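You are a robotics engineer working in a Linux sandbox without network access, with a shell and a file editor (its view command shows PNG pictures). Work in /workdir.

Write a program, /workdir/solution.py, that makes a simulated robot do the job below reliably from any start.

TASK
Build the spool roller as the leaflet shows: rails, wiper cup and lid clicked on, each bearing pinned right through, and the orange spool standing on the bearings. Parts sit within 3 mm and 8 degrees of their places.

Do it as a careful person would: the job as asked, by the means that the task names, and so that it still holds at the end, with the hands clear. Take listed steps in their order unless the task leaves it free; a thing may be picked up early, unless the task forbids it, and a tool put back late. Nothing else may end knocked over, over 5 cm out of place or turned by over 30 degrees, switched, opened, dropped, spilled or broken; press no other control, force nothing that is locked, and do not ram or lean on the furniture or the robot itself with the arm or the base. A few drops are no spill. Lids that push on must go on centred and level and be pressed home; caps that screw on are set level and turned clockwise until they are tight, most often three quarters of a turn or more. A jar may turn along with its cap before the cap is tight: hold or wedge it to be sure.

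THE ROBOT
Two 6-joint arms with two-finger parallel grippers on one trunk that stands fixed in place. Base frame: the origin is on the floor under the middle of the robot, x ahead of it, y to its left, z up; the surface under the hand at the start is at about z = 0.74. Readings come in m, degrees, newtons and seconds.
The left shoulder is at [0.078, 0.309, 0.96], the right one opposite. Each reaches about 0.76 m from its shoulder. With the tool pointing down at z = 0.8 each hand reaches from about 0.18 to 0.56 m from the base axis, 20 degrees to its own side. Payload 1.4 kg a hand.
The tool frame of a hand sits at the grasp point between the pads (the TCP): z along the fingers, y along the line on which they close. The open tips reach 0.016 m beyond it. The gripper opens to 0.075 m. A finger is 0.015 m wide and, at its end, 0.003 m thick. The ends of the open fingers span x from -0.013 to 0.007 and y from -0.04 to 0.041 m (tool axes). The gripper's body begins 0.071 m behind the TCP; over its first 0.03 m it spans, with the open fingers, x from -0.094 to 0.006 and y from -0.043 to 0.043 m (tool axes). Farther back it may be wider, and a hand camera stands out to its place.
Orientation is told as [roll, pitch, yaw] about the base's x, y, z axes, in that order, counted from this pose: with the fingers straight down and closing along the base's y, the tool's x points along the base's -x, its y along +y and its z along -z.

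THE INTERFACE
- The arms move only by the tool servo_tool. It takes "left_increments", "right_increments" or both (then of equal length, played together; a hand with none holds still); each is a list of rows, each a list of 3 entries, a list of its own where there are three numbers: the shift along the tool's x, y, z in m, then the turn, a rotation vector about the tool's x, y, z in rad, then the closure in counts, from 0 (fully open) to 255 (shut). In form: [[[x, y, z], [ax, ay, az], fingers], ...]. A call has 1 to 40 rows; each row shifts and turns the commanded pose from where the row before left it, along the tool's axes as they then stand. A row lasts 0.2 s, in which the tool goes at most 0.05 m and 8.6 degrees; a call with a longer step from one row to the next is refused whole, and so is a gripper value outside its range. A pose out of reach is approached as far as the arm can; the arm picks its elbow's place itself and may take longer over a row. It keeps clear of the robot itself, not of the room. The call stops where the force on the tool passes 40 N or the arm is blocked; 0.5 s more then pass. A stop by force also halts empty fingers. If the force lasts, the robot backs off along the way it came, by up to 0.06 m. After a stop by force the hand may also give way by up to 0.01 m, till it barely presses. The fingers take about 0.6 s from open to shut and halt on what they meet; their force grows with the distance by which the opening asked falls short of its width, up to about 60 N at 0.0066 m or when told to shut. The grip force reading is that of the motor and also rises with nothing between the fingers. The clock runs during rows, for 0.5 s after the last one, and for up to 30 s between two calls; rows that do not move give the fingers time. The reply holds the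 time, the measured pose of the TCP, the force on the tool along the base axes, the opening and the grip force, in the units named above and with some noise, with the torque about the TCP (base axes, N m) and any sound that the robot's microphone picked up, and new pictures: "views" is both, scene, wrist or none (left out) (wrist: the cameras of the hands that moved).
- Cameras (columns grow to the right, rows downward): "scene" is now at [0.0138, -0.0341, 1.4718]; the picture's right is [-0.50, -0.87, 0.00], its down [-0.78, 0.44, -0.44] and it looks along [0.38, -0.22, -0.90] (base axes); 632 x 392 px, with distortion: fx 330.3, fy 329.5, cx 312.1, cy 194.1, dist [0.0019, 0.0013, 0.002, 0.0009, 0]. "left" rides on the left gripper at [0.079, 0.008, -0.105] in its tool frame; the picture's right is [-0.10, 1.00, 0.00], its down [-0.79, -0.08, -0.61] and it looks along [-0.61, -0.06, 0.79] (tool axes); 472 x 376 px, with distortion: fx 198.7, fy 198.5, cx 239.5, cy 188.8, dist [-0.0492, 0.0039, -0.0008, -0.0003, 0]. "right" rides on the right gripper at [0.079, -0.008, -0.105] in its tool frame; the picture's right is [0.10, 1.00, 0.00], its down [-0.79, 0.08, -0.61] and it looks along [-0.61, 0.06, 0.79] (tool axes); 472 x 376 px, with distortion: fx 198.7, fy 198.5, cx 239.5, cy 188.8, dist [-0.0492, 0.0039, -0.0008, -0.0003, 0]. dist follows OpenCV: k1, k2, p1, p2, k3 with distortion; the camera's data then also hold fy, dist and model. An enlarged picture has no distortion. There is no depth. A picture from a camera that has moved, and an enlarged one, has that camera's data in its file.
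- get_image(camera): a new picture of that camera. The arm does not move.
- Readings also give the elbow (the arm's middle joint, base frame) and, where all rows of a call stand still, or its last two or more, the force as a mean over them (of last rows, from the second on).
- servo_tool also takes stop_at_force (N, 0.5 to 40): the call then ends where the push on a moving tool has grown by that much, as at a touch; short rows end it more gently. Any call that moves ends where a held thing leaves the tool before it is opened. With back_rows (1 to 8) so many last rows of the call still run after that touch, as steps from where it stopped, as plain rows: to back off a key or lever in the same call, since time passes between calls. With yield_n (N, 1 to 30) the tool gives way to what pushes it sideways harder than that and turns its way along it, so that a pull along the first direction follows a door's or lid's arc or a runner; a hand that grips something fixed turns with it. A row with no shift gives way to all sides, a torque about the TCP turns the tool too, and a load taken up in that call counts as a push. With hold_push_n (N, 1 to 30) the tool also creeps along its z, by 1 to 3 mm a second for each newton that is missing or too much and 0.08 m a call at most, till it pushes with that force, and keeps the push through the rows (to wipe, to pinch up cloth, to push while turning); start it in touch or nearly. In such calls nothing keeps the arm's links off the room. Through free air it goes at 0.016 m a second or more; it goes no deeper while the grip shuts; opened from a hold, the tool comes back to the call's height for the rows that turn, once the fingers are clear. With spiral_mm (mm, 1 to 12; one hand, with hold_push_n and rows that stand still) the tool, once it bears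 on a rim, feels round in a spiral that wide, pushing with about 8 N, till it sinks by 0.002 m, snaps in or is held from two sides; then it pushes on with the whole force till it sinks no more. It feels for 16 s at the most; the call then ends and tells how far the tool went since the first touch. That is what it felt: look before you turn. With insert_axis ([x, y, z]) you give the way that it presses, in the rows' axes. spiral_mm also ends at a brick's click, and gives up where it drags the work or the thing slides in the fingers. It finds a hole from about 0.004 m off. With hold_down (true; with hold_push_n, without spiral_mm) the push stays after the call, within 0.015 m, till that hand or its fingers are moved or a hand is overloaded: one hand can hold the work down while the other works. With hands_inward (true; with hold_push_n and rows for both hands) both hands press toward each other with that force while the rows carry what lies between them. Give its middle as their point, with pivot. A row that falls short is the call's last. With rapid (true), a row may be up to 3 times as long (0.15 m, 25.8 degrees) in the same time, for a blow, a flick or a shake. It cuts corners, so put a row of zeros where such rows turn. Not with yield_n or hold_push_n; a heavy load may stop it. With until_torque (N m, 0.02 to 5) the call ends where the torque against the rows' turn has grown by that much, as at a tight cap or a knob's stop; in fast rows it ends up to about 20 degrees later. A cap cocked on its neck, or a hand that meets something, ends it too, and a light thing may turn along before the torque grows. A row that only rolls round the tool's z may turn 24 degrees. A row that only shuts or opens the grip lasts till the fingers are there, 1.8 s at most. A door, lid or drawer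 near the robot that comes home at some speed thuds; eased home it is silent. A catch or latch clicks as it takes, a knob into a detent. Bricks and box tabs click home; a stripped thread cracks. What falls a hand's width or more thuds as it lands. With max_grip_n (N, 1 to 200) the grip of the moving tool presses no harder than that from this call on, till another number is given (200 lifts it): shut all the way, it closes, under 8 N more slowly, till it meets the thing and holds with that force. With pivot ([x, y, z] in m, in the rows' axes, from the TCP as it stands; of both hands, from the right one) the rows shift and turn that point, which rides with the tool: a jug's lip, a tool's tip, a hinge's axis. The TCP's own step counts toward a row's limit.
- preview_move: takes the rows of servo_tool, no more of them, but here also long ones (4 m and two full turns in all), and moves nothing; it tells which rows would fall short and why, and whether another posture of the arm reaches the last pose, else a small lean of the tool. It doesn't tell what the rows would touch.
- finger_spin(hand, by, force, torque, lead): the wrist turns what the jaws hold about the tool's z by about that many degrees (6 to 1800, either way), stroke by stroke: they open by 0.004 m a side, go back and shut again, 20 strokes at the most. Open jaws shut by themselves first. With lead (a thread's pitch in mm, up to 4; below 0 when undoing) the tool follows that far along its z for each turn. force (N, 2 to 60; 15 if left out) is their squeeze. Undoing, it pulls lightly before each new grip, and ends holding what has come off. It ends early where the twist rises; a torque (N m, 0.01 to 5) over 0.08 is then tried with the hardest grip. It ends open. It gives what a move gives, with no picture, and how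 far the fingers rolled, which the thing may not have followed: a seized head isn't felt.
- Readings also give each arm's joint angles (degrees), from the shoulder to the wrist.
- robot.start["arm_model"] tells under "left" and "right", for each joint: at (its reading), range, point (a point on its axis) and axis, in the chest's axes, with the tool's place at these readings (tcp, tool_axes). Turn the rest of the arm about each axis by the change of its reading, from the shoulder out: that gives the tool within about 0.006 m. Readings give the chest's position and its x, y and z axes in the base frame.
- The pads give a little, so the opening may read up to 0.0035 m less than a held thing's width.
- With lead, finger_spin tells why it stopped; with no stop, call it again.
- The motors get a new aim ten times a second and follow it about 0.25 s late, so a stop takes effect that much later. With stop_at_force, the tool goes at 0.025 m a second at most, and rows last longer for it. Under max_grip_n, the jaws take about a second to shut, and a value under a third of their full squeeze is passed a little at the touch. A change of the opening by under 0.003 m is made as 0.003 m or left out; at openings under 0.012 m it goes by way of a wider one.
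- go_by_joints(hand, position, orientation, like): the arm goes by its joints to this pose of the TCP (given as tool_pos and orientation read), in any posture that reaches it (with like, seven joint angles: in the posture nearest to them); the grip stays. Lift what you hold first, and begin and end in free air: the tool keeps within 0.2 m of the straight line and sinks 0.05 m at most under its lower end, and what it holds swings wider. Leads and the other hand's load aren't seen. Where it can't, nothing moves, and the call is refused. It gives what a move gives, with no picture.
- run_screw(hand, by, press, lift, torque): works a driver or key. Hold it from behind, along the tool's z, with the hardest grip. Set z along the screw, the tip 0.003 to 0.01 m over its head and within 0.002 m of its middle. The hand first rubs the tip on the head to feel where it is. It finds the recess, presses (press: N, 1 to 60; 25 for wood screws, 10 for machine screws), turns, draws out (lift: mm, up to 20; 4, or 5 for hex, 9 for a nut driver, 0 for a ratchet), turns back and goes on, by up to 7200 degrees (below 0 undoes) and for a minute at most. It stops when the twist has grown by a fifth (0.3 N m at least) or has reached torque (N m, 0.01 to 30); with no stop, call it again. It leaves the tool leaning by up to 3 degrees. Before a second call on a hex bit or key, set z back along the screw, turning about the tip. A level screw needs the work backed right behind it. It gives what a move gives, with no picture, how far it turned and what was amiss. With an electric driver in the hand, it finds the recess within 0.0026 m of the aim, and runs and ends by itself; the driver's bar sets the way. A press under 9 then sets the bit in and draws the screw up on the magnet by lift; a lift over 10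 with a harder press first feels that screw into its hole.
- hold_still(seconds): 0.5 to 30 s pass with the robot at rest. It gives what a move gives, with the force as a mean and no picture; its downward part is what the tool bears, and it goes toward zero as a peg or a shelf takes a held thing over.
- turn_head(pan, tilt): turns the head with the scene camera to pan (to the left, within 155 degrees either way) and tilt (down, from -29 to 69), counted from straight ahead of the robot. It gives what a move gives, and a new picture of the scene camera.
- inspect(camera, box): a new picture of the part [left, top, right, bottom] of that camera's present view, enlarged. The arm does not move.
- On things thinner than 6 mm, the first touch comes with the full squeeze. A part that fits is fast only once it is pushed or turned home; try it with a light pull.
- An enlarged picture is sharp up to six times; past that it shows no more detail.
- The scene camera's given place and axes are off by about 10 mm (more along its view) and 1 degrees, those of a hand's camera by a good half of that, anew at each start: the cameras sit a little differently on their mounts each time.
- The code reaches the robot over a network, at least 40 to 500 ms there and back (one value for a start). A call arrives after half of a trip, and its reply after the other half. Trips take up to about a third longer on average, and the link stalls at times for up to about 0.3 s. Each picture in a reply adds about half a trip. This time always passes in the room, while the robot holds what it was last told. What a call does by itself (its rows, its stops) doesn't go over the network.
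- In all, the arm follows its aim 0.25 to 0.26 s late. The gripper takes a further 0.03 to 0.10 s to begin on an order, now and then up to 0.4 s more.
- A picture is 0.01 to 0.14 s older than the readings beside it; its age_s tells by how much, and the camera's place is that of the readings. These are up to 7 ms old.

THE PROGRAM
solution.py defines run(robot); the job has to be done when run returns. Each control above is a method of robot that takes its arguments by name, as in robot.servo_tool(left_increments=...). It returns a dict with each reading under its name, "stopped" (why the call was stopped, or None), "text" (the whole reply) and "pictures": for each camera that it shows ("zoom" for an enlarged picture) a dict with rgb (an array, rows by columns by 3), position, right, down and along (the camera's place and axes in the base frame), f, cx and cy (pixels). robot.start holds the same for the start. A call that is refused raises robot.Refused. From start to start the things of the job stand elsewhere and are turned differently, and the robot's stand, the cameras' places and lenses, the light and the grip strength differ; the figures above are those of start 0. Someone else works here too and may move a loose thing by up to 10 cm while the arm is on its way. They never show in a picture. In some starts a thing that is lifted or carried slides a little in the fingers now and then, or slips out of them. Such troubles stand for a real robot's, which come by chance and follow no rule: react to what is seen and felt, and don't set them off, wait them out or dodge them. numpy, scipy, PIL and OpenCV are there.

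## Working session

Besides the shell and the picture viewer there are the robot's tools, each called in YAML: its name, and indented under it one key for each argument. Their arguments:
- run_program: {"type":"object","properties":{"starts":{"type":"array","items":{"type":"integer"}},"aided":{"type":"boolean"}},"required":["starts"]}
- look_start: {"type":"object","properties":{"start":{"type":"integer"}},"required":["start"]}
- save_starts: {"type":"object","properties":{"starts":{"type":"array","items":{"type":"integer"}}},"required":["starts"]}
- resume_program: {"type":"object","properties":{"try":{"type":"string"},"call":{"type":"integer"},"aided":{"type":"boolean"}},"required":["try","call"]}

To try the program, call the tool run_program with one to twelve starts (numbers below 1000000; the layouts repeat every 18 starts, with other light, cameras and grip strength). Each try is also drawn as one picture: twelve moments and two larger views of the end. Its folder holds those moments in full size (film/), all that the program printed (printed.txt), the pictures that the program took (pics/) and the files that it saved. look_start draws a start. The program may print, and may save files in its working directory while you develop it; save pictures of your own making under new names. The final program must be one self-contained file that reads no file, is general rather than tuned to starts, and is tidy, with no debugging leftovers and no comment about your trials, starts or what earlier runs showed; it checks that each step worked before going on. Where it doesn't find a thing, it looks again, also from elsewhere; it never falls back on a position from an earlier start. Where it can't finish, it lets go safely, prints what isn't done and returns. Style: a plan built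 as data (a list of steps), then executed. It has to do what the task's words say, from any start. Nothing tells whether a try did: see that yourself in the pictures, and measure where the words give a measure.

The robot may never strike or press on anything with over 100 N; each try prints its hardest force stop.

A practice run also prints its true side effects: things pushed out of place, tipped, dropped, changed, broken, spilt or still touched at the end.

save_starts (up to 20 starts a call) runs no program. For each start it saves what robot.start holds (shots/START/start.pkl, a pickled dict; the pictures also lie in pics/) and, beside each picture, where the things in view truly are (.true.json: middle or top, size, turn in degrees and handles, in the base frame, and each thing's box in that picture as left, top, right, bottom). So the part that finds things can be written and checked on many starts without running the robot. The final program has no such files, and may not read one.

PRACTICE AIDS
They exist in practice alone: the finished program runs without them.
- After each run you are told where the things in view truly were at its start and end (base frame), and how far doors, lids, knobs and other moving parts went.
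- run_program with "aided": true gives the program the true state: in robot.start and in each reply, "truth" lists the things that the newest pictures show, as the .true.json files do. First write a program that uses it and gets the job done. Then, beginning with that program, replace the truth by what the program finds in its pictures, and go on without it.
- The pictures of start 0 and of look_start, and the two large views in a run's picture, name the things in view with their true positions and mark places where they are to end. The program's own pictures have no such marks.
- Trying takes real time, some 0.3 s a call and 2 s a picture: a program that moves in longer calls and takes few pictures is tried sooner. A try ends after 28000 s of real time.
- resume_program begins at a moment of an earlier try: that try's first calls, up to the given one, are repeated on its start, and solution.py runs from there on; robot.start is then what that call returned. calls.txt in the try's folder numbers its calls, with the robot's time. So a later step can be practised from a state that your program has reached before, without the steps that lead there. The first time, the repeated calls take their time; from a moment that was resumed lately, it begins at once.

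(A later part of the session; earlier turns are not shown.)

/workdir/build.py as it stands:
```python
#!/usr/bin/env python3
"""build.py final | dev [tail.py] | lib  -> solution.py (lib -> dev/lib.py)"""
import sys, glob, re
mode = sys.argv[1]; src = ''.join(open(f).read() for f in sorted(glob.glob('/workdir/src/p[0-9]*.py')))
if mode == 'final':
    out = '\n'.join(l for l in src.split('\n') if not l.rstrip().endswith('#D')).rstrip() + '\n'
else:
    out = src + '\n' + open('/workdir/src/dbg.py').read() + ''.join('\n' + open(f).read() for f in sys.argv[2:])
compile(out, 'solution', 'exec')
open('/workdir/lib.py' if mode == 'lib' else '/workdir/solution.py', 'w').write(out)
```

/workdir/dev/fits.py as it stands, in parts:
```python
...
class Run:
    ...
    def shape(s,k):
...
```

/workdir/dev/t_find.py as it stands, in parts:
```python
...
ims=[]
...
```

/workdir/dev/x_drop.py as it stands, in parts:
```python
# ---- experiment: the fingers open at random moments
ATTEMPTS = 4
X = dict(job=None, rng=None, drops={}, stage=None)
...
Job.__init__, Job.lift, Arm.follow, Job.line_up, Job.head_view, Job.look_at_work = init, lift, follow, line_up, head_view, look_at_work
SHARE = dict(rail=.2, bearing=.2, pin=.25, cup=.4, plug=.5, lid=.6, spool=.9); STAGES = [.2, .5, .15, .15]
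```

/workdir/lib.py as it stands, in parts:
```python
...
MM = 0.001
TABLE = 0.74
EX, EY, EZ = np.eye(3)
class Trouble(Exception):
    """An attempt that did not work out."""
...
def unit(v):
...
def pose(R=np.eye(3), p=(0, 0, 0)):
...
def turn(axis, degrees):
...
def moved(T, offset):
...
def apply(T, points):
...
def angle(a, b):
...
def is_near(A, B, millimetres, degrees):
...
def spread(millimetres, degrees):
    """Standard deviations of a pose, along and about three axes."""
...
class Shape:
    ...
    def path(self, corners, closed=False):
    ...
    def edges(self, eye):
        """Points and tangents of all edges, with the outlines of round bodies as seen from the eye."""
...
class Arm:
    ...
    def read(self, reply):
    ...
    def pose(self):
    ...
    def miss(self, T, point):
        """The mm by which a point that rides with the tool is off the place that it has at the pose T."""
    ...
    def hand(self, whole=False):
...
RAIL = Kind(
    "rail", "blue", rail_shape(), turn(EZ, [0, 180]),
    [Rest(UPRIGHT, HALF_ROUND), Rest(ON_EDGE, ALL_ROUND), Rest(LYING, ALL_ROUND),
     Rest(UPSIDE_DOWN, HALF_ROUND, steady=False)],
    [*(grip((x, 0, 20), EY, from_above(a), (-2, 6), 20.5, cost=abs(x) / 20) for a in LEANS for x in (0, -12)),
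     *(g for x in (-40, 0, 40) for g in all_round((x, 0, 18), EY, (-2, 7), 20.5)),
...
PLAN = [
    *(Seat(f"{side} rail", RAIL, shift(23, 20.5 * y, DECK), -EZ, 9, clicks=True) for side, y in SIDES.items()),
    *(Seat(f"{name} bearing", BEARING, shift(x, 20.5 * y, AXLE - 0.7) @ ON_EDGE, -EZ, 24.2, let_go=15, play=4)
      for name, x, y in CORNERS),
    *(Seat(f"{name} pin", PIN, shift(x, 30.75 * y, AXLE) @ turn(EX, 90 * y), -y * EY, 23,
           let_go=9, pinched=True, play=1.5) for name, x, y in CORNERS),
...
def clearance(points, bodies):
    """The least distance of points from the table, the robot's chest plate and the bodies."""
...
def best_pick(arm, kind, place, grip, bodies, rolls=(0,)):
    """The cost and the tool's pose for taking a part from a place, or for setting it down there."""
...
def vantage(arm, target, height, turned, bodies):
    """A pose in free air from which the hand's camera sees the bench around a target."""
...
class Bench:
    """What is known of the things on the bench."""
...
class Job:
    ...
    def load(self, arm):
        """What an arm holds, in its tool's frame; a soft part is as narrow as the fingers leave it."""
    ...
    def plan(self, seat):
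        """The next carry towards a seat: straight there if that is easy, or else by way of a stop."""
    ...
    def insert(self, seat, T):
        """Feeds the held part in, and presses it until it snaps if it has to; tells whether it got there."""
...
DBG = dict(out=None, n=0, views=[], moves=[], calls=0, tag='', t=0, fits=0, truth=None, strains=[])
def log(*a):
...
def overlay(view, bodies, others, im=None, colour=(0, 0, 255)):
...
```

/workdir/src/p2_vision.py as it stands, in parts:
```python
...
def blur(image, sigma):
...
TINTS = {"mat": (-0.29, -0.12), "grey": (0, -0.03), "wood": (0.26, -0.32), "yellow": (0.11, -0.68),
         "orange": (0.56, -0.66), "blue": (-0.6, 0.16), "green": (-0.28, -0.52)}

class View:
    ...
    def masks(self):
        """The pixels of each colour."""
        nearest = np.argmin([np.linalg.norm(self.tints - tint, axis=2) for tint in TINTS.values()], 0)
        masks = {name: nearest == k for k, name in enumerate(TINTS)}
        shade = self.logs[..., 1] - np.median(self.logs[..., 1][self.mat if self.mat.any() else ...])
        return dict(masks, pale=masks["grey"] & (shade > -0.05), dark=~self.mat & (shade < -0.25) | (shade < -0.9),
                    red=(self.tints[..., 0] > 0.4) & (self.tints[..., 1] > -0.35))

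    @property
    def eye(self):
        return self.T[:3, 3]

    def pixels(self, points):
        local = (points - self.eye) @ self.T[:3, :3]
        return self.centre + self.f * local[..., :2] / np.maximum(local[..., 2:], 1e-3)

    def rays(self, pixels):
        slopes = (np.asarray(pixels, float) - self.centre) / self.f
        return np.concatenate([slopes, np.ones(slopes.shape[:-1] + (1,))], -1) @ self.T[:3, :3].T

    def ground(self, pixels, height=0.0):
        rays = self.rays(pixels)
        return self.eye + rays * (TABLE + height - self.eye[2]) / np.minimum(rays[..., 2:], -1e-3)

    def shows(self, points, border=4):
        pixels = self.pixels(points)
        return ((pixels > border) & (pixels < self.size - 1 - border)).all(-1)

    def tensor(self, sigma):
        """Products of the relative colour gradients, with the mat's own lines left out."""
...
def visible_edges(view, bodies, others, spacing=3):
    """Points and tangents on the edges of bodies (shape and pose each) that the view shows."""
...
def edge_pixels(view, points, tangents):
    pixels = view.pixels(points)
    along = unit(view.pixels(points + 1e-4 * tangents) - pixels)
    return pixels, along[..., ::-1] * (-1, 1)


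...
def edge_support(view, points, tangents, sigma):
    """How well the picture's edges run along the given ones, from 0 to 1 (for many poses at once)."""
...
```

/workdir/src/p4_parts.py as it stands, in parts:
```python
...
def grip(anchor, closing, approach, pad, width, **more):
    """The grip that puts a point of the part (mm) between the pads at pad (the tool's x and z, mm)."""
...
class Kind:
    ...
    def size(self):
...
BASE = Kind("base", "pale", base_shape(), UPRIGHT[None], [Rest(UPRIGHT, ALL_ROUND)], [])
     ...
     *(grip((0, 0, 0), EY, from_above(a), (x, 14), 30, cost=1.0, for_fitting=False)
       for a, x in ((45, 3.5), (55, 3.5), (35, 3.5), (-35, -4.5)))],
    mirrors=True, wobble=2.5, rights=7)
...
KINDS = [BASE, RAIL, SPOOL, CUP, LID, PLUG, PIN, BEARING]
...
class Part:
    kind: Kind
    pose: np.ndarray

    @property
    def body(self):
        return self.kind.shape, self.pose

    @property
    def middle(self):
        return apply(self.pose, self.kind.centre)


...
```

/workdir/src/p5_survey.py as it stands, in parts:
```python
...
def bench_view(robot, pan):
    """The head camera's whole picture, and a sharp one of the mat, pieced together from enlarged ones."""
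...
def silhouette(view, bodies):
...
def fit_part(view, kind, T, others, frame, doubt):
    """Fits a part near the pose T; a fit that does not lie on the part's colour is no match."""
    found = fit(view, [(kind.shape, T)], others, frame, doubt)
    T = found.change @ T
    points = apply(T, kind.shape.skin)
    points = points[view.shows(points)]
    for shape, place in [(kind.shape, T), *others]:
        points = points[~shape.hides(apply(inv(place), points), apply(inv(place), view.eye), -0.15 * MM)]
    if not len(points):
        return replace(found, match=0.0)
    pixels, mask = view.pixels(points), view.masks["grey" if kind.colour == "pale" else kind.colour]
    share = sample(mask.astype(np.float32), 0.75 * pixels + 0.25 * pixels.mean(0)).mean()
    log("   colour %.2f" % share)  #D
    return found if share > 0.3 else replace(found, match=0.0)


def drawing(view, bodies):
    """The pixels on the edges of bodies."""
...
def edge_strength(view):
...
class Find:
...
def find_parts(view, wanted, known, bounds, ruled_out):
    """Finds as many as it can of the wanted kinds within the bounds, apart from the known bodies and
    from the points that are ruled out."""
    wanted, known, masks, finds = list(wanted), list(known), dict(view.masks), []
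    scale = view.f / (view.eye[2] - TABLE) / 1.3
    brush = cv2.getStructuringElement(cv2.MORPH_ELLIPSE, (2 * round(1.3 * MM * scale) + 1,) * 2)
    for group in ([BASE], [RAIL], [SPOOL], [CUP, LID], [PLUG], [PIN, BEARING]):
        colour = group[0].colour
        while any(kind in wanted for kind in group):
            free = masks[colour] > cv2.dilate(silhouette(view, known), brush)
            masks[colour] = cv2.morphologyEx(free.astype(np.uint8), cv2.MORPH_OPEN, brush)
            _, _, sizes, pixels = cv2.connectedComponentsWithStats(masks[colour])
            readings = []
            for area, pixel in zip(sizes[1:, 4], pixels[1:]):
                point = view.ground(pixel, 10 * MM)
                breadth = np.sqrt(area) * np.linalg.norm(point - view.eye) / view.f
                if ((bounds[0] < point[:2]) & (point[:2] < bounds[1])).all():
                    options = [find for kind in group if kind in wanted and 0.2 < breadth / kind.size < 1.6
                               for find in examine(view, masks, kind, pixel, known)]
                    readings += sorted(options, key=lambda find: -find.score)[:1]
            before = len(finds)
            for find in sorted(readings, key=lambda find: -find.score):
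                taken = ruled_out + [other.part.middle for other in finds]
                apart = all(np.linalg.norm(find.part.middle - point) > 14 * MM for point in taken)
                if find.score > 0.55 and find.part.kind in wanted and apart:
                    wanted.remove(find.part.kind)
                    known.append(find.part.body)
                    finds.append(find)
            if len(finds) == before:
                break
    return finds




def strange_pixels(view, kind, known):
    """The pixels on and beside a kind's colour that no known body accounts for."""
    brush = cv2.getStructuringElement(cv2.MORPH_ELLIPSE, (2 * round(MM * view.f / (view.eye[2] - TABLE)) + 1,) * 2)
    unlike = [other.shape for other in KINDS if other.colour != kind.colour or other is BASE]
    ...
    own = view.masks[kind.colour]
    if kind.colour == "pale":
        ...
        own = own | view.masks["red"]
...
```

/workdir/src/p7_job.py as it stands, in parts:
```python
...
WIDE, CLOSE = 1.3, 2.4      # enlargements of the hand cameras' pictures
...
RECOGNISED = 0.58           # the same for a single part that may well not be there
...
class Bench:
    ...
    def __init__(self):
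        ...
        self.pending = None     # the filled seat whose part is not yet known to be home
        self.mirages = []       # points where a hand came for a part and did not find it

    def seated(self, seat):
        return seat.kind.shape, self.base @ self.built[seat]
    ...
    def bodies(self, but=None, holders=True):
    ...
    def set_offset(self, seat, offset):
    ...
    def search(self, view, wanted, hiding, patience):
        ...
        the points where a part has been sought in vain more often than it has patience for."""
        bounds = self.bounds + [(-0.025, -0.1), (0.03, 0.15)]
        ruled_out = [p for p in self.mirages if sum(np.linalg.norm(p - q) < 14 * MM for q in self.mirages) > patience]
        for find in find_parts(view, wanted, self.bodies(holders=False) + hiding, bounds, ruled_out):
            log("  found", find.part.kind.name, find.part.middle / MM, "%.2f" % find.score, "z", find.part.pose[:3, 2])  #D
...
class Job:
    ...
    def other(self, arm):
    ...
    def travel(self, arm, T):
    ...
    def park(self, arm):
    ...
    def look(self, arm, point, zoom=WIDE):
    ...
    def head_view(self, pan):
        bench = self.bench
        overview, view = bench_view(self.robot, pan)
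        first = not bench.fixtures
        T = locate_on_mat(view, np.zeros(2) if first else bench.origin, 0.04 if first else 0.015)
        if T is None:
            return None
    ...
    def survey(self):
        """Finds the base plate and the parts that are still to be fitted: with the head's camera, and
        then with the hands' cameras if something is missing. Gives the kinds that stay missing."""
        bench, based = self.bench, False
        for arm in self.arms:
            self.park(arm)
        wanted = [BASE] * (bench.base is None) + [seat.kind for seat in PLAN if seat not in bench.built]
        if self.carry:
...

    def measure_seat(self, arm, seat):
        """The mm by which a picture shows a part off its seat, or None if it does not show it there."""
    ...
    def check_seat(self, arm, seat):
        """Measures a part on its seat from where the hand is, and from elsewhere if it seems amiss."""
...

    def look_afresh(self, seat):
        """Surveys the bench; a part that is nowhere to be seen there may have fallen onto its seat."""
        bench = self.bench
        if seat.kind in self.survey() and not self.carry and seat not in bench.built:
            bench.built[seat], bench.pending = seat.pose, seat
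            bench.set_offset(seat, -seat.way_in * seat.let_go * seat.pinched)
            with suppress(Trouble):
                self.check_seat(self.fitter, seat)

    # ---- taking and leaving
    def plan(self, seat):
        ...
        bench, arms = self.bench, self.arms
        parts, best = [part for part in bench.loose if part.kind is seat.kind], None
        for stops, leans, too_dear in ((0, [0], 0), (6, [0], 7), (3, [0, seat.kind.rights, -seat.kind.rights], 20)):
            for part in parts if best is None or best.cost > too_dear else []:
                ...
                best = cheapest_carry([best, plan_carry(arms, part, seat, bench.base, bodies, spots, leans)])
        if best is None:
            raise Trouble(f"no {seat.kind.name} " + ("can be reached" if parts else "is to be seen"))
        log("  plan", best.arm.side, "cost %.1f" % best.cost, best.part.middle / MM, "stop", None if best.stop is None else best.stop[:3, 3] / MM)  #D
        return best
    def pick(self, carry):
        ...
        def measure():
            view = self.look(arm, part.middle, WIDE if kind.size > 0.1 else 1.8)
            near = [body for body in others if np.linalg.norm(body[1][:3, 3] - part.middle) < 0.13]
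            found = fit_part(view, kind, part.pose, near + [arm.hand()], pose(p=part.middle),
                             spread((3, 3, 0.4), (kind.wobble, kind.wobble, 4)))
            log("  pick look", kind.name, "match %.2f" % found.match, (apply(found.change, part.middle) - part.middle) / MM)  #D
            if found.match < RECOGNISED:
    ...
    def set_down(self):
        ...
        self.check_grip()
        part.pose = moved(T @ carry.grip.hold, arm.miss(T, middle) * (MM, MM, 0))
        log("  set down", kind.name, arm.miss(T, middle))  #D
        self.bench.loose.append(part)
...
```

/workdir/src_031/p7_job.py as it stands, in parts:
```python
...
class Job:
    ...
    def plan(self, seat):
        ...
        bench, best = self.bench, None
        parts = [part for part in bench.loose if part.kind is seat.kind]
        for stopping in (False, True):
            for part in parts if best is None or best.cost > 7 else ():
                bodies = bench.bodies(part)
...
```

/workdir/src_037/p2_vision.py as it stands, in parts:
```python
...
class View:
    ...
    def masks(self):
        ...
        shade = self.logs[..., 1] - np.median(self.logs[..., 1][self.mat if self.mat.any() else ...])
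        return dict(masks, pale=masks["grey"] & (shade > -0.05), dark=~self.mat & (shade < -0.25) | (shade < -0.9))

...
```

View /tmp/m.png

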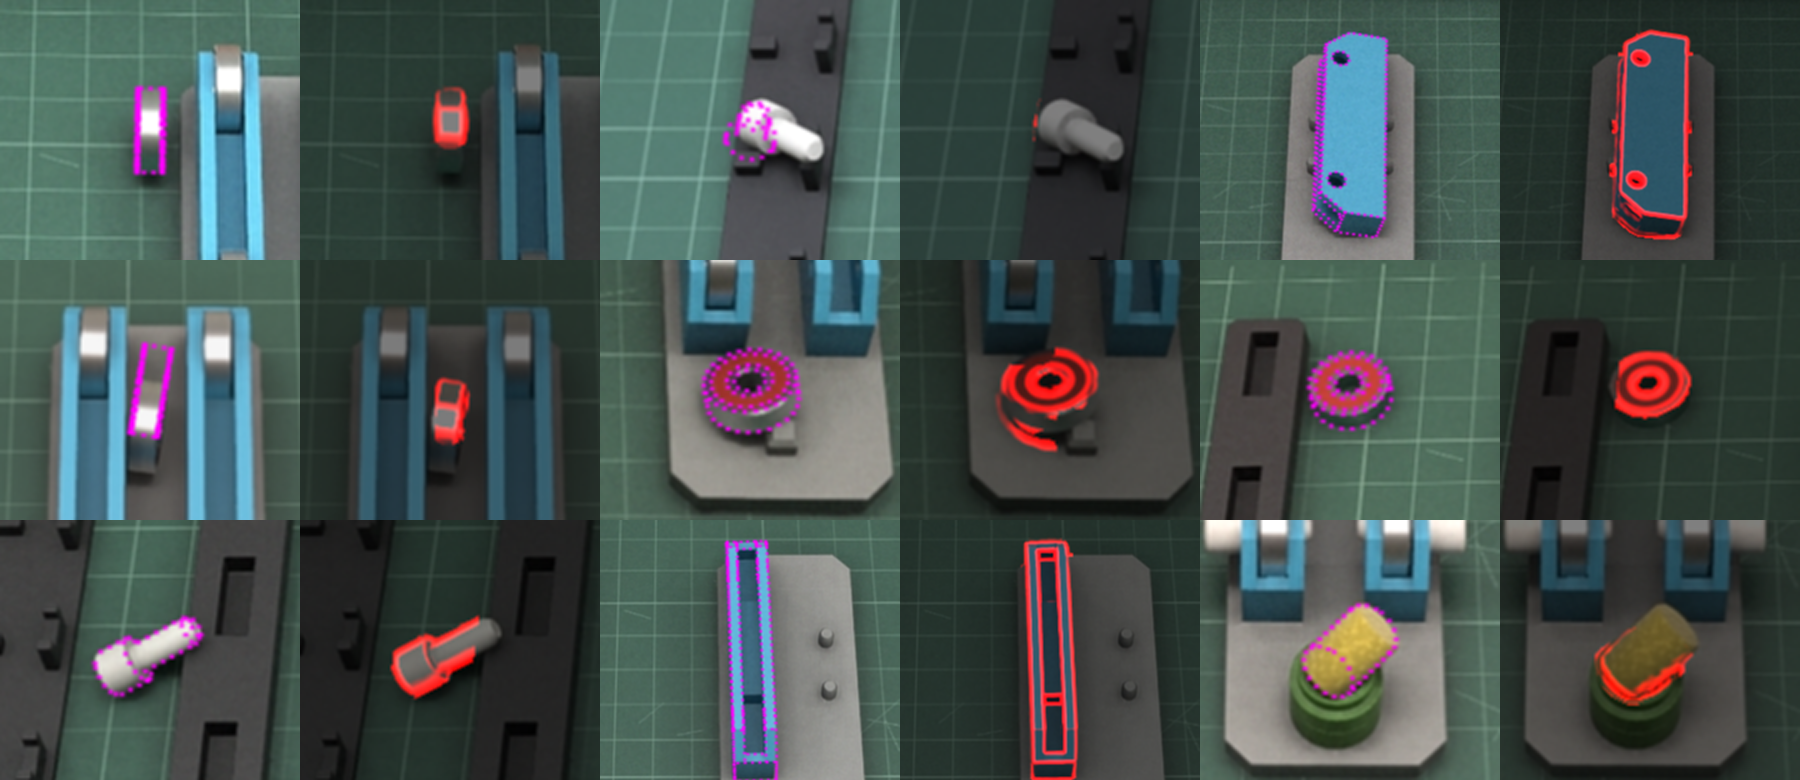

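```bash
cd /workdir && python3 - <<'EOF'
import re
def sub(path, old, new):
    s = open(path).read()
    assert s.count(old) == 1, (path, s.count(old), old)
    open(path, 'w').write(s.replace(old, new))
sub('src/p2_vision.py', '''"orange": (0.56, -0.66), "blue": (-0.6, 0.16), "green": (-0.28, -0.52)}''',
    '''"orange": (0.56, -0.66), "red": (0.95, -0.09), "blue": (-0.6, 0.16), "green": (-0.28, -0.52)}''')
sub('src/p2_vision.py', '''dark=~self.mat & (shade < -0.25) | (shade < -0.9),
                    red=(self.tints[..., 0] > 0.4) & (self.tints[..., 1] > -0.35))''', '''dark=~self.mat & (shade < -0.25) | (shade < -0.9))''')
p = 'src/p5_survey.py'
sub(p, '''    pixels, mask = view.pixels(points), view.masks["grey" if kind.colour == "pale" else kind.colour]
''', '''    pixels = view.pixels(points)
    mask = view.masks["grey"] | view.masks["red"] if kind.colour == "pale" else view.masks[kind.colour]
''')
sub(p, '''                if find.score > 0.55 and find.part.kind in wanted and apart:
''', '''                free = clearance(apply(find.part.pose, find.part.kind.shape.skin), known) > -3 * MM
                if find.score > 0.55 and find.part.kind in wanted and apart and free:
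''')
sub(p, '''            free = masks[colour] > cv2.dilate(silhouette(view, known), brush)
            masks[colour] = cv2.morphologyEx(free.astype(np.uint8), cv2.MORPH_OPEN, brush)
''', '''            unclaimed = masks[colour] > cv2.dilate(silhouette(view, known), brush)
            masks[colour] = cv2.morphologyEx(unclaimed.astype(np.uint8), cv2.MORPH_OPEN, brush)
''')
s = open(p).read()
s = s[:s.index('def strange_pixels')].rstrip('\n') + '''


# ---------------------------------------------------------------- finding a part that has fallen onto other things

def strange_pixels(view, kind, known):
    """The pixels on and beside a kind's colour that no known body accounts for."""
    brush = cv2.getStructuringElement(cv2.MORPH_ELLIPSE, (2 * round(MM * view.f / (view.eye[2] - TABLE)) + 1,) * 2)
    unlike = [other.shape for other in KINDS if other.colour != kind.colour or other is BASE]
    plain = cv2.dilate(silhouette(view, [body for body in known if body[0] not in unlike]), brush, iterations=3)
    own = view.masks[kind.colour]
    if kind.colour == "pale":
        plain |= cv2.dilate(drawing(view, known), brush, iterations=2)
        own = own | view.masks["red"]
    return cv2.dilate(cv2.morphologyEx(own.astype(np.uint8), cv2.MORPH_OPEN, brush), brush, iterations=2) > plain


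def sunk(view, kind, T, bodies):
    """The pose moved along the line of sight, to where the part comes down on the table or on the bodies."""
    middle, skin = apply(T, kind.centre), apply(T, kind.shape.skin)
    ways = [view.ground(view.pixels(middle), height * MM) - middle for height in range(100, 0, -1)]
    return moved(T, next((way for way in ways if clearance(skin + way, bodies) < -MM), ways[-1]))


def stray_poses(view, strange, kind, middle, bodies):
    """Poses, turned anyhow, in which a part near a point would account for the strange pixels' edges."""
    step, scale = kind.size / 20, view.f / np.linalg.norm(middle - view.eye)
    offsets = step * np.array(list(product(range(-9, 10), repeat=2))) @ view.T[:3, :2].T
    sigma, narrowed = max(1, round(0.6 * step * scale)), copy(view)
    narrowed.tensors = {sigma: view.tensor(sigma) * strange[..., None]}
    around = np.linalg.norm(view.all_pixels - view.pixels(middle), axis=2) < 0.75 * kind.size * scale
    strength, guesses = edge_strength(view) * strange * around, []
    DBG['strange'] = strength  #D
    for yaw, tilt in [(0, 0), (0, 180), *product(range(0, 360, 18), range(18, 180, 18))]:
        T = moved(turn(EZ, yaw) @ turn(EX, tilt) @ pose(p=-kind.centre), middle)
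        points, tangents = visible_edges(view, [(kind.shape, T)], [], 2 * sigma)
        support = edge_support(narrowed, points + offsets[:, None], tangents, sigma) * len(points) ** 0.5
        guesses.append((support.max(), moved(T, offsets[support.argmax()])))
    for _, T in sorted(guesses, key=lambda guess: -guess[0])[:16]:
        T = sunk(view, kind, T, bodies)
        found = fit_part(view, kind, T, bodies, view.facing(apply(T, kind.centre)), spread((step / MM, step / MM, 0.01), 9))
        T = sunk(view, kind, found.change @ T, bodies)
        covered = cv2.dilate(drawing(view, [(kind.shape, T)]), np.ones((5, 5)))
        log("     stray", kind.name, apply(T, kind.centre) / MM, T[:3, 2], "%.2f %.2f score %.2f" % (_, found.match, found.match * (strength * covered).sum() / (strength.sum() + 1)))  #D
        yield Find(found.match * (strength * covered).sum() / (strength.sum() + 1), Part(kind, T, stray=True), [])


def find_strays(view, kind, known, holders, bounds):
    """The likeliest few ways in which a part may lie anywhere within the bounds, apart from the known bodies."""
    strange, points = strange_pixels(view, kind, known), view.ground(view.all_pixels, 20 * MM)
    within = ((bounds[0] < points[..., :2]) & (points[..., :2] < bounds[1])).all(2)
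    density = blur(strange * within * edge_strength(view), 0.25 * kind.size * view.f / (view.eye[2] - TABLE))
    peaks = (density == ndimage.maximum_filter(density, 15)) & (density > 0.2 * density.max())
    finds = [find for middle in points[peaks][np.argsort(-density[peaks])[:3]]
             for find in stray_poses(view, strange, kind, middle, known + holders) if find.score > 0.3]
    return sorted(finds, key=lambda find: -find.score)[:4]


'''
open(p, 'w').write(s)
sub('src/p2_vision.py', '''    def pixels(self, points):
        local''', '''    @property
    def all_pixels(self):
        return np.dstack(np.indices(self.size[::-1])[::-1])

    def facing(self, point):
        """A frame at a point whose z runs along the line of sight."""
        along = unit(point - self.eye)
        right = unit(np.cross(self.T[:3, 1], along))
        return pose(np.c_[right, np.cross(along, right), along], point)

    def pixels(self, points):
        local''')
sub('src/p4_parts.py', '''    kind: Kind
    pose: np.ndarray

    @property
    def body''', '''    kind: Kind
    pose: np.ndarray
    stray: bool = False     # it has fallen onto or against something, and may lie anyhow

    @property
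    def body''')
sub('src/p4_parts.py', '''       for a, x in ((45, 3.5), (55, 3.5), (35, 3.5), (-35, -4.5)))],''', '''       for a, x in ((45, 3.5), (55, 3.5), (35, 3.5), (-35, -4.5), (90, 0), (0, 0)))],''')
p = 'src/p7_job.py'
sub(p, '''        bench = self.bench
        overview, view = bench_view(self.robot, pan)
''', '''        bench = self.bench
        for arm in self.arms:
            self.park(arm)
        overview, view = bench_view(self.robot, pan)
''')
sub(p, '''        bench, based = self.bench, False
        for arm in self.arms:
            self.park(arm)
''', '''        bench, based = self.bench, False
''')
sub(p, '''    def look_afresh(self, seat):
        """Surveys the bench; a part that is nowhere to be seen there may have fallen onto its seat."""
        bench = self.bench
        if seat.kind in self.survey() and not self.carry and seat not in bench.built:
            bench.built[seat], bench.pending = seat.pose, seat
            bench.set_offset(seat, -seat.way_in * seat.let_go * seat.pinched)
            with suppress(Trouble):
                self.check_seat(self.fitter, seat)
''', '''    def look_for_stray(self, kind):
        """The head's camera suggests how a fallen part may lie, and a hand's camera checks that from close by."""
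        bench, view, confirmed = self.bench, self.head_view(0), []
        for find in find_strays(view, kind, bench.bodies(holders=False), bench.holders, bench.reach) if view else []:
            part = find.part
            arm = min(self.arms, key=lambda arm: np.linalg.norm(arm.chain.origin - part.middle))
            self.park(self.other(arm))
            self.travel(arm, vantage(arm, part.middle, 100, (15, 0, 0), bench.bodies() + [part.body]))
            found = self.fit_loose(arm, part, view.facing(part.middle), spread((1.5, 1.5, 5), 8))
            log("  stray look", kind.name, "score %.2f match %.2f" % (find.score, found.match), (apply(found.change, part.middle) - bench.base[:3, 3]) / MM, (found.change @ part.pose)[:3, 2])  #D
            if found.match > RECOGNISED:
                confirmed.append((find.score + found.match, replace(part, pose=found.change @ part.pose)))
        if confirmed:
            bench.loose.append(max(confirmed, key=lambda option: option[0])[1])

    def look_afresh(self, seat):
        """Surveys the bench. A part that is not found there may have fallen onto its seat, or onto other things."""
        bench = self.bench
        if seat.kind in self.survey() and not self.carry and seat not in bench.built:
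            bench.built[seat], bench.pending = seat.pose, seat
            bench.set_offset(seat, -seat.way_in * seat.let_go * seat.pinched)
            with suppress(Trouble):
                self.check_seat(self.fitter, seat)
            if seat not in bench.built:
                self.look_for_stray(seat.kind)
''')
sub(p, '''    def measure_seat(self, arm, seat):''', '''    def fit_loose(self, arm, part, frame, doubt):
        view = self.look(arm, part.middle, WIDE if part.kind.size > 0.1 else 1.8)
        near = [body for body in self.bench.bodies(part) if np.linalg.norm(body[1][:3, 3] - part.middle) < 0.13]
        return fit_part(view, part.kind, part.pose, near + [arm.hand()], frame, doubt)

    def measure_seat(self, arm, seat):''')
sub(p, '''            view = self.look(arm, part.middle, WIDE if kind.size > 0.1 else 1.8)
            near = [body for body in others if np.linalg.norm(body[1][:3, 3] - part.middle) < 0.13]
            found = fit_part(view, kind, part.pose, near + [arm.hand()], pose(p=part.middle),
                             spread((3, 3, 0.4), (kind.wobble, kind.wobble, 4)))
''', '''            doubt = spread(1.5, 4) if part.stray else spread((3, 3, 0.4), (kind.wobble, kind.wobble, 4))
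            found = self.fit_loose(arm, part, pose(p=part.middle), doubt)
''')
sub(p, '''        bounds = self.bounds + [(-0.025, -0.1), (0.03, 0.15)]
''', '')
sub(p, '''hiding, bounds, ruled_out):''', '''hiding, self.reach, ruled_out):''')
sub(p, '''    def seated(self, seat):''', '''    @property
    def reach(self):
        """The least and greatest x and y at which parts are sought."""
        return self.bounds + [(-0.025, -0.1), (0.03, 0.15)]

    def seated(self, seat):''')
sub(p, '''        parts, best = [part for part in bench.loose if part.kind is seat.kind], None
''', '''        parts = [part for part in bench.loose if part.kind is seat.kind]
        parts, best = [part for part in parts if part.stray] or parts, None
''')
sub(p, '''        if best is None:
            raise Trouble(f"no {seat.kind.name} "''', '''        if best is None:
            bench.mirages += [part.middle for part in parts]
            raise Trouble(f"no {seat.kind.name} "''')
sub(p, '''        part.pose = moved(T @ carry.grip.hold, arm.miss(T, middle) * (MM, MM, 0))
''', '''        part.pose, part.stray = moved(T @ carry.grip.hold, arm.miss(T, middle) * (MM, MM, 0)), stop is part.pose
''')
sub(p, '''        for arm in self.arms:
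            arm.clicks = 0
''', '''        self.bench.mirages = []
        for arm in self.arms:
            arm.clicks = 0
''')
sub(p, '''# points where a hand came for a part and did not find it''', '''# points where a part seemed to be, but a hand did not find it or could not get at it''')
EOF
python3 build.py lib && cat dev/data.py | head -40; cat dev/t_find.py
```

```text
import sys,json,glob,re; sys.path.insert(0,'/workdir')
from lib import *
BASES={}
for ks,b in {(0,6):(.482,-.11),(1,):(.482,-.06),(2,3,10):(.532,-.06),(4,7,13):(.532,.04),(5,):(.382,-.01),(8,):(.432,-.01),(9,14,16):(.432,.04),(11,):(.382,-.06),(12,15,17):(.482,-.01)}.items():
    for k in ks: BASES[k]=b
def pic(f):
    d=json.load(open(f[:-4]+'.json')); d={k:(np.array(v) if isinstance(v,list) else v) for k,v in d.items()}
    d['rgb']=cv2.imread(f)[...,::-1].copy(); return d
class Replay:
    def __init__(s,folder): s.files=[f for f in sorted(glob.glob(folder+'/pics/*.png')) if '000_' not in f]
    def turn_head(s,**k): return dict(pictures=dict(scene=pic(s.files.pop(0))))
    def inspect(s,**k): return dict(pictures=dict(zoom=pic(s.files.pop(0))))
def truth(layout):
    out={}
    for f in glob.glob('/workdir/shots/%d/pics/*.true.json'%layout):
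        for t in json.load(open(f))['things']: out[(t['name'],tuple(t['centre']))]=t
    if not any('roller base' in k[0] for k in out): out['b']=dict(name='roller base',centre=[*BASES[layout],.75],yaw=-90,tilt=0)
    return list(out.values())
FOLDERS=sorted(glob.glob('/workdir/runs/025_*'))
def layout(folder): return int(folder.split('start')[1])%18
import sys; sys.path.insert(0,'/workdir/dev')
from data import *
import lib
ALL=[BASE]+[s.kind for s in PLAN]
ims=[]
for f in (FOLDERS if len(sys.argv)<2 else [FOLDERS[int(k)] for k in sys.argv[1:]]):
    t=time.time(); o,v=bench_view(Replay(f),0); L=layout(f); log('#####',L)
    T=locate_on_mat(v,np.zeros(2),0.04); T[:2,3]=v.T[:2,3]; o.T=v.T=T; B=mat_bounds(v)
    leaf=find_leaflet(o,B); t1=time.time()
    finds=find_parts(v,ALL,[leaf],B+[(-.025,-.1),(.03,.15)],[])
    tr=truth(L); base=[x for x in finds if x.part.kind is BASE]
    off=np.r_[base[0].part.pose[:2,3]-BASES[L],0] if base else np.zeros(3); out=[]
    for x in finds:
        c=[np.array(t_['centre']) for t_ in tr if x.part.kind.name in t_['name']]; e=min(c,key=lambda c:np.linalg.norm(c+off-x.part.middle))+off-x.part.middle
        out.append('%s %.2f %.0f%s'%(x.part.kind.name[:3],x.score,np.linalg.norm(e)/MM,'h' if x.holders else ''))
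    print(L,len(finds),'%.0f+%.0fs'%(t1-t,time.time()-t1),'|'.join(out))
    pickle.dump(([(x.part.kind.name,moved(x.part.pose,-off),[moved(T,-off) for s,T in x.holders]) for x in finds],moved(leaf[1],-off)),open("/workdir/dev/found_%d.pkl"%L,"wb"))
    im=overlay(v,[x.part.body for x in finds],[]); im=overlay(v,[leaf],[],im,(255,0,255))
    for x in finds:
        for s,T in x.holders:
            for h in s.hulls: cv2.polylines(im,[cv2.convexHull(v.pixels(apply(T,h)).astype(np.int32))],True,(0,255,255))
    ims.append(im)
cv2.imwrite('/tmp/m.png',ims[0])
```

```bash
cd /workdir && python3 - <<'EOF'
def sub(path, old, new):
    s = open(path).read()
    assert s.count(old) == 1, (path, s.count(old), old)
    open(path, 'w').write(s.replace(old, new))
sub('src/p4_parts.py', '''(-35, -4.5), (90, 0), (0, 0)))],''', '''(-35, -4.5), (0, 0))),
     grip((0, 0, 0), EY, EX, (0, 12), 30, cost=1.0, for_fitting=False)],''')
EOF
python3 build.py lib && cat > dev/t_stray.py <<'EOF'
import sys; sys.path.insert(0,'/workdir/dev')
from data import *
import lib
lib.DBG['out']=open('/tmp/stray.log','w')
K={k.name:k for k in KINDS}; ims=[]
for s in (343,344,346,347,348,349,350,353,318):
    d=pickle.load(open('/tmp/stray_%d.pkl'%s,'rb')); v=d['view']; v.__dict__.pop('masks',None); kind=K[d['kind']]
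    b=Bench(); b.base=d['base']; b.holders=d['holders']; b.fixtures=d['fixtures']; b.bounds=d['bounds']; b.loose=[Part(K[n],T) for n,T in d['loose']]
    for x in PLAN[:d['n']]: b.built[x]=x.pose
    t=time.time(); lib.log('==',s)
    f=find_strays(v,kind,b.bodies(holders=False),b.holders,b.reach)
    print(s,kind.name,[('%.2f'%x.score,np.round((x.part.middle-b.base[:3,3])/MM).tolist(),np.round(x.part.pose[:3,2],1).tolist()) for x in f],'%.0fs'%(time.time()-t))
    best=f[0]; seat=PLAN[d['n']]; 
    im=overlay(v,[best.part.body],[],colour=(255,0,255)); c=v.pixels(best.part.middle).astype(int)
    crop=lambda im:cv2.resize(cv2.getRectSubPix(im,(150,130) if kind is not RAIL else (240,208),tuple(map(float,c))),(300,260),interpolation=cv2.INTER_CUBIC)
    ims.append(crop(im))
    pickle.dump(best.part.pose,open('/tmp/straypose_%d.pkl'%s,'wb'))
cv2.imwrite('/tmp/m.png',np.vstack([np.hstack(ims[k:k+3]) for k in (0,3,6)]))
EOF
cd dev && (python3 t_stray.py > /tmp/a.txt 2>&1 & python3 t_find.py > /tmp/b.txt 2>&1; wait); cat /tmp/a.txt; cat /tmp/b.txt; cat t_plan.py
```

```text
343 bearing [('0.65', [65.0, 47.0, 14.0], [0.0, 1.0, -0.0]), ('0.65', [65.0, 47.0, 14.0], [-0.0, -1.0, 0.0]), ('0.64', [65.0, 47.0, 14.0], [-0.0, -1.0, 0.0]), ('0.64', [65.0, 47.0, 14.0], [-0.0, -1.0, 0.0])] 20s
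344 pin [('0.62', [-37.0, 214.0, 34.0], [0.3, -0.4, -0.9]), ('0.62', [-37.0, 215.0, 34.0], [0.3, -0.4, -0.9]), ('0.62', [-37.0, 215.0, 34.0], [0.2, -0.4, -0.9]), ('0.61', [-37.0, 215.0, 34.0], [0.2, -0.4, -0.9])] 16s
346 rail [('0.71', [26.0, -0.0, 25.0], [-0.0, 1.0, 0.3]), ('0.70', [26.0, -0.0, 25.0], [-0.0, 1.0, 0.3]), ('0.67', [26.0, -0.0, 25.0], [0.0, 1.0, 0.3]), ('0.44', [23.0, -3.0, 30.0], [-0.0, 1.0, 0.1])] 8s
347 bearing [('0.53', [57.0, 2.0, 25.0], [-0.1, -1.0, -0.1]), ('0.50', [57.0, 2.0, 25.0], [0.2, 1.0, 0.1]), ('0.50', [58.0, 2.0, 25.0], [-0.1, -1.0, -0.1]), ('0.47', [-121.0, -387.0, 14.0], [-0.0, 0.9, -0.5])] 20s
348 bearing [('0.57', [-56.0, 9.0, 20.0], [0.3, 0.2, 0.9]), ('0.57', [-56.0, 10.0, 20.0], [-0.3, -0.2, -0.9]), ('0.56', [-56.0, 10.0, 20.0], [-0.3, -0.2, -0.9]), ('0.56', [-56.0, 9.0, 20.0], [0.3, 0.2, 0.9])] 20s
349 bearing [('0.77', [90.0, 117.0, 3.0], [-0.0, -0.0, 1.0]), ('0.76', [90.0, 117.0, 3.0], [0.0, 0.0, -1.0]), ('0.76', [89.0, 117.0, 4.0], [0.0, -0.1, 1.0]), ('0.75', [89.0, 117.0, 4.0], [0.1, -0.0, 1.0])] 20s
350 pin [('0.65', [11.0, 176.0, 12.0], [0.3, -0.9, 0.4]), ('0.63', [10.0, 176.0, 13.0], [0.2, -0.9, 0.5]), ('0.55', [7.0, 174.0, 18.0], [0.7, -0.7, -0.2]), ('0.53', [9.0, 176.0, 14.0], [0.1, -0.8, 0.5])] 15s
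353 rail [('0.85', [20.0, 20.0, 36.0], [0.0, 0.0, 1.0]), ('0.83', [20.0, 20.0, 36.0], [0.0, 0.0, 1.0]), ('0.78', [21.0, 20.0, 36.0], [-0.0, 0.1, 1.0]), ('0.77', [18.0, 20.0, 38.0], [0.1, 0.0, 1.0])] 8s
318 plug [('0.61', [-70.0, -4.0, 50.0], [0.8, -0.6, -0.3]), ('0.58', [-73.0, -4.0, 54.0], [-0.2, 0.6, -0.8]), ('0.58', [-70.0, -4.0, 49.0], [-0.8, 0.6, 0.3]), ('0.57', [-74.0, -1.0, 53.0], [0.2, 0.3, -0.9])] 13s
0 15 1+7s bas 0.83 0|rai 0.91 0|rai 0.81 0|spo 0.77 1h|lid 0.85 0|cup 0.81 0|plu 0.72 1|pin 0.76 0h|bea 0.75 1h|pin 0.75 0h|pin 0.75 0h|bea 0.74 1h|bea 0.71 2h|bea 0.70 2h|pin 0.70 0h
1 15 1+6s bas 0.88 0|rai 0.87 0|rai 0.86 0|spo 0.77 1h|lid 0.85 1|cup 0.78 1|plu 0.74 1|pin 0.73 1h|pin 0.71 1h|pin 0.71 1h|pin 0.70 1h|bea 0.68 2h|bea 0.67 1h|bea 0.63 2h|bea 0.63 2h
2 15 1+7s bas 0.89 0|rai 0.84 1|rai 0.84 1|spo 0.78 1h|lid 0.86 0|cup 0.84 1|plu 0.78 1|pin 0.71 0h|pin 0.70 0h|bea 0.68 1h|pin 0.68 0h|bea 0.68 1h|pin 0.68 0h|bea 0.67 1h|bea 0.67 2h
3 15 1+7s bas 0.88 0|rai 0.85 0|rai 0.78 1|spo 0.79 1h|lid 0.88 1|cup 0.80 0|plu 0.74 1|pin 0.75 0h|pin 0.71 1h|pin 0.70 0h|bea 0.68 1h|pin 0.67 0h|bea 0.66 4h|bea 0.64 5h|bea 0.63 2h
4 15 1+6s bas 0.89 0|rai 0.88 1|rai 0.88 0|spo 0.80 1h|lid 0.90 1|cup 0.85 0|plu 0.76 1|pin 0.74 0h|bea 0.74 1h|bea 0.73 1h|pin 0.73 0h|bea 0.72 2h|pin 0.72 0h|bea 0.71 1h|pin 0.67 0h
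5 15 1+7s bas 0.90 0|rai 0.84 1|rai 0.81 1|spo 0.79 1h|cup 0.80 0|lid 0.75 0|plu 0.75 1|pin 0.77 0h|pin 0.75 0h|pin 0.75 0h|pin 0.74 0h|bea 0.68 2h|bea 0.67 1h|bea 0.66 1h|bea 0.64 0h
6 15 1+6s bas 0.86 0|rai 0.91 1|rai 0.82 0|spo 0.78 1h|lid 0.88 0|cup 0.77 0|plu 0.78 1|bea 0.79 1h|bea 0.76 1h|bea 0.73 2h|pin 0.73 0h|pin 0.72 0h|pin 0.72 0h|pin 0.70 1h|bea 0.68 2h
7 15 1+6s bas 0.89 0|rai 0.91 1|rai 0.86 1|spo 0.79 1h|lid 0.91 1|cup 0.86 0|plu 0.71 1|bea 0.76 1h|pin 0.76 0h|pin 0.75 0h|bea 0.74 1h|bea 0.73 1h|pin 0.73 0h|bea 0.73 2h|pin 0.72 1h
8 15 1+7s bas 0.90 0|rai 0.91 1|rai 0.81 1|spo 0.79 1h|lid 0.87 1|cup 0.78 0|plu 0.68 1|pin 0.77 0h|pin 0.76 0h|pin 0.75 0h|pin 0.71 0h|bea 0.70 1h|bea 0.69 1h|bea 0.68 2h|bea 0.67 1h
9 15 1+7s bas 0.90 0|rai 0.89 0|rai 0.82 0|spo 0.77 1h|lid 0.89 1|cup 0.79 0|plu 0.75 1|pin 0.75 0h|pin 0.75 0h|pin 0.73 0h|pin 0.72 0h|bea 0.70 1h|bea 0.70 1h|bea 0.69 1h|bea 0.65 2h
10 15 1+6s bas 0.86 0|rai 0.94 1|rai 0.85 1|spo 0.80 1h|lid 0.88 1|cup 0.86 0|plu 0.77 1|pin 0.71 0h|pin 0.69 0h|bea 0.69 1h|bea 0.69 2h|pin 0.68 0h|pin 0.68 0h|bea 0.64 2h|bea 0.61 5h
11 15 1+8s bas 0.87 0|rai 0.89 1|rai 0.87 0|spo 0.78 1h|cup 0.80 0|lid 0.72 0|plu 0.70 1|pin 0.74 0h|pin 0.73 0h|pin 0.73 0h|pin 0.69 0h|bea 0.67 1h|bea 0.63 1h|bea 0.60 2h|bea 0.56 2h
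import sys; sys.path.insert(0,'/workdir/dev')
from data import *
class R: pass
def world(L,leaf_dx=.14):
    r=R(); r.start=pickle.load(open('/workdir/shots/%d/start.pkl'%L,'rb')); arms=[Arm(r,h) for h in SIDES]
    parts=[]; fixed=[]
    for t in truth(L):
        c=np.array(t['centre']); n=t['name']; on=pose(p=(c[0],c[1],TABLE))
        def put(kind,k,yaw):
            rest=kind.rests[k]; G=on@turn(EZ,yaw); parts.append(Part(kind,G@kind.resting(rest)))
            if rest.holder: fixed.append((rest.holder,G))
        if 'roller base' in n: base=on
        if 'rail' in n: put(RAIL,int(t['tilt']>45),t['yaw']+90 if t['tilt']<45 else -18)
        if 'bearing' in n: put(BEARING,0,0)
        if 'pin' in n: put(PIN,0,0)
        if 'wiper cup' in n: put(CUP,0,0)
        if 'wiper lid' in n: put(LID,0,0)
        if 'plug' in n: put(PLUG,0,0)
        if 'spool' in n: put(SPOOL,0,5)
    if L<12:
        found,leaf=pickle.load(open('/workdir/dev/found_%d.pkl'%L,'rb')); K={k.name:k for k in KINDS}
        parts=[Part(K[n],T) for n,T,h in found if n!='base']; fixed=[(K[n].rests[0].holder,H) for n,T,h in found for H in h]
    fixed+=[(leaflet_shape(),base@shift(leaf_dx*1000,60,0)),(BASE.shape,base)]
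    return arms,parts,fixed,base,np.array(BASES[L])+[(-.19,-.305),(.16,.305)]
if __name__=='__main__':
  for L in map(int,sys.argv[1:]):
    arms,parts,fixed,base,bounds=world(L); out=[]; t0=time.time()
    if len(parts)!=14: print(L,'parts',len(parts))
    for seat in PLAN:
        desc=''
        for it in range(4):
            cands=[p for p in parts if p.kind is seat.kind]; t=time.time()
            if not cands: break
            others=lambda p:[q.body for q in parts if q is not p]+fixed
            cs=[c for p in cands if (c:=plan_carry(arms,p,seat,base,others(p)))]
            if not cs or min(c.cost for c in cs)>7: cs=[c for p in cands if (c:=plan_carry(arms,p,seat,base,others(p),free_spots(arms,p,bounds,others(p))))]
            if not cs: desc+='FAIL'; parts.remove(cands[0]); break
            c=min(cs,key=lambda c:c.cost); T1=best_pick(c.arm,seat.kind,c.part.pose,c.grip,others(c.part),seat.kind.rolls)[1]
            T2=best_fitting(c.arm,seat,base,c.grip,others(c.part))[1] if c.stop is None else best_pick(c.arm,seat.kind,c.stop,c.grip,others(c.part))[1]
            desc+='%s%.0f(%.0f,%.0f)'%(c.arm.side[0].upper(),c.cost,angle(T1[:3,2],-EZ),angle(T2[:3,2],-EZ))+''.join('e%.0f'%e for T in (T1,T2) if (e:=np.degrees(c.arm.joints_for(T)[2]-c.arm.chain.bend))<33)+('[%.0fs]'%(time.time()-t) if time.time()-t>8 else '')
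            if c.stop is None: parts.remove(c.part); break
            c.part.pose=c.stop; desc+='>'
        fixed.append((seat.kind.shape,base@seat.pose)); out.append(seat.kind.name[:2]+':'+desc)
    print(L,'%.0fs'%(time.time()-t0),' '.join(out),flush=True)
```

```bash
cd /workdir && python3 - <<'EOF'
def sub(path, old, new):
    s = open(path).read()
    assert s.count(old) == 1, (path, s.count(old), old)
    open(path, 'w').write(s.replace(old, new))
sub('src/p5_survey.py', '''    return sorted(finds, key=lambda find: -find.score)[:4]
''', '''    distinct = []
    for find in sorted(finds, key=lambda find: -find.score):
        if not any(is_near(other.part.pose, T, 4, 15) for other in distinct for T in find.part.pose @ kind.symmetries):
            distinct.append(find)
    return distinct[:5]
''')
s=open('dev/t_stray.py').read()
s=s.replace("""    pickle.dump(best""","""    class R: pass
    r=R(); r.start=pickle.load(open('/workdir/shots/%d/start.pkl'%(s%18),'rb')); job=Job(r); job.bench=b
    for x in f[:1+(s==344)]:
        b.loose.append(x.part); t=time.time()
        try: c=job.plan(seat); print('    plan',c.arm.side,'%.1f'%c.cost,c.stop is not None,'width',c.grip.width,'tilt %.0f'%angle(best_pick(c.arm,kind,x.part.pose,c.grip,b.bodies(x.part),kind.rolls)[1][:3,2],-EZ),'%.0fs'%(time.time()-t))
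        except Trouble as e: print('    ',e,'%.0fs'%(time.time()-t))
        b.loose.remove(x.part)
    pickle.dump(best""")
open('dev/t_stray.py','w').write(s)
EOF
python3 build.py lib && cd dev && python3 t_stray.py
```

```text
343 bearing [('0.65', [65.0, 47.0, 14.0], [0.0, 1.0, -0.0]), ('0.64', [78.0, 47.0, 14.0], [-0.0, -1.0, 0.0]), ('0.47', [-122.0, -386.0, 14.0], [0.0, 0.9, -0.5]), ('0.43', [-102.0, -386.0, 14.0], [0.0, -0.9, 0.5]), ('0.41', [-102.0, -375.0, 14.0], [-0.0, 0.9, -0.5])] 21s
    plan right 5.7 True width 30 tilt 20 1s
344 pin [('0.62', [-37.0, 214.0, 34.0], [0.3, -0.4, -0.9]), ('0.61', [-28.0, 218.0, 19.0], [-0.6, -0.7, 0.4])] 16s
    plan right 6.0 False width 16 tilt 49 0s
    plan left 5.6 True width 16 tilt 11 0s
346 rail [('0.71', [26.0, -0.0, 25.0], [-0.0, 1.0, 0.3]), ('0.44', [23.0, -3.0, 30.0], [-0.0, 1.0, 0.1]), ('0.39', [17.0, -2.0, 38.0], [-0.1, 0.6, 0.8]), ('0.36', [22.0, -3.0, 30.0], [0.0, -1.0, -0.0]), ('0.30', [29.0, -3.0, 31.0], [0.0, -1.0, -0.0])] 9s
    plan left 20.0 True width 35.5 tilt 43 2s
347 bearing [('0.53', [57.0, 2.0, 25.0], [-0.1, -1.0, -0.1]), ('0.47', [-121.0, -387.0, 14.0], [-0.0, 0.9, -0.5]), ('0.44', [-102.0, -377.0, 14.0], [-0.0, 0.9, -0.5]), ('0.39', [52.0, 3.0, 25.0], [-0.1, -1.0, -0.1]), ('0.37', [-115.0, -387.0, 14.0], [-0.0, -0.9, 0.5])] 20s
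     no bearing can be reached 2s
348 bearing [('0.57', [-56.0, 9.0, 20.0], [0.3, 0.2, 0.9]), ('0.49', [-99.0, -375.0, 13.0], [-0.0, -0.8, 0.6]), ('0.46', [-122.0, -386.0, 13.0], [0.0, -0.8, 0.6]), ('0.45', [-52.0, 11.0, 26.0], [1.0, 0.0, -0.2]), ('0.40', [-107.0, -375.0, 13.0], [0.0, -0.8, 0.6])] 22s
    plan right 7.1 True width 30 tilt 34 3s
349 bearing [('0.77', [90.0, 117.0, 3.0], [-0.0, -0.0, 1.0]), ('0.65', [88.0, 116.0, 14.0], [-0.9, -0.2, 0.2]), ('0.45', [-40.0, -378.0, 14.0], [0.0, 0.9, -0.4]), ('0.43', [-38.0, -388.0, 14.0], [-0.0, -0.9, 0.4]), ('0.43', [-124.0, -388.0, 14.0], [0.0, -0.9, 0.4])] 23s
    plan left 38.7 True width 30 tilt 35 7s
350 pin [('0.65', [11.0, 176.0, 12.0], [0.3, -0.9, 0.4]), ('0.55', [7.0, 174.0, 18.0], [0.7, -0.7, -0.2]), ('0.39', [10.0, 178.0, 12.0], [0.7, -0.4, -0.6])] 17s
    plan left 5.3 True width 16 tilt 22 0s
353 rail [('0.85', [20.0, 20.0, 36.0], [0.0, 0.0, 1.0]), ('0.70', [17.0, 21.0, 48.0], [0.3, 0.0, 0.9]), ('0.51', [20.0, 17.0, 39.0], [-0.0, 0.2, 1.0]), ('0.41', [13.0, 20.0, 41.0], [-0.3, -0.0, -1.0]), ('0.40', [16.0, 19.0, 30.0], [-0.0, -0.1, -1.0])] 9s
    plan right 0.3 False width 20.5 tilt 5 0s
318 plug [('0.61', [-70.0, -4.0, 50.0], [0.8, -0.6, -0.3]), ('0.58', [-73.0, -4.0, 54.0], [-0.2, 0.6, -0.8]), ('0.57', [-74.0, -1.0, 53.0], [0.2, 0.3, -0.9]), ('0.48', [-77.0, 1.0, 53.0], [-0.4, -0.0, 0.9])] 14s
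    plan right 3.7 False width 18.9 tilt 32 0s
```

```bash
cd /workdir && sed -i 's/^ATTEMPTS = 4/ATTEMPTS = 5/; s/STAGES = \[.2, .5, .15, .15\]/STAGES = [.1, .6, .2, .1]/' dev/x_drop.py && python3 build.py dev dev/x_drop.py && python3 -c "import ast;ast.parse(open('solution.py').read())"
```

```text
(no output)
```

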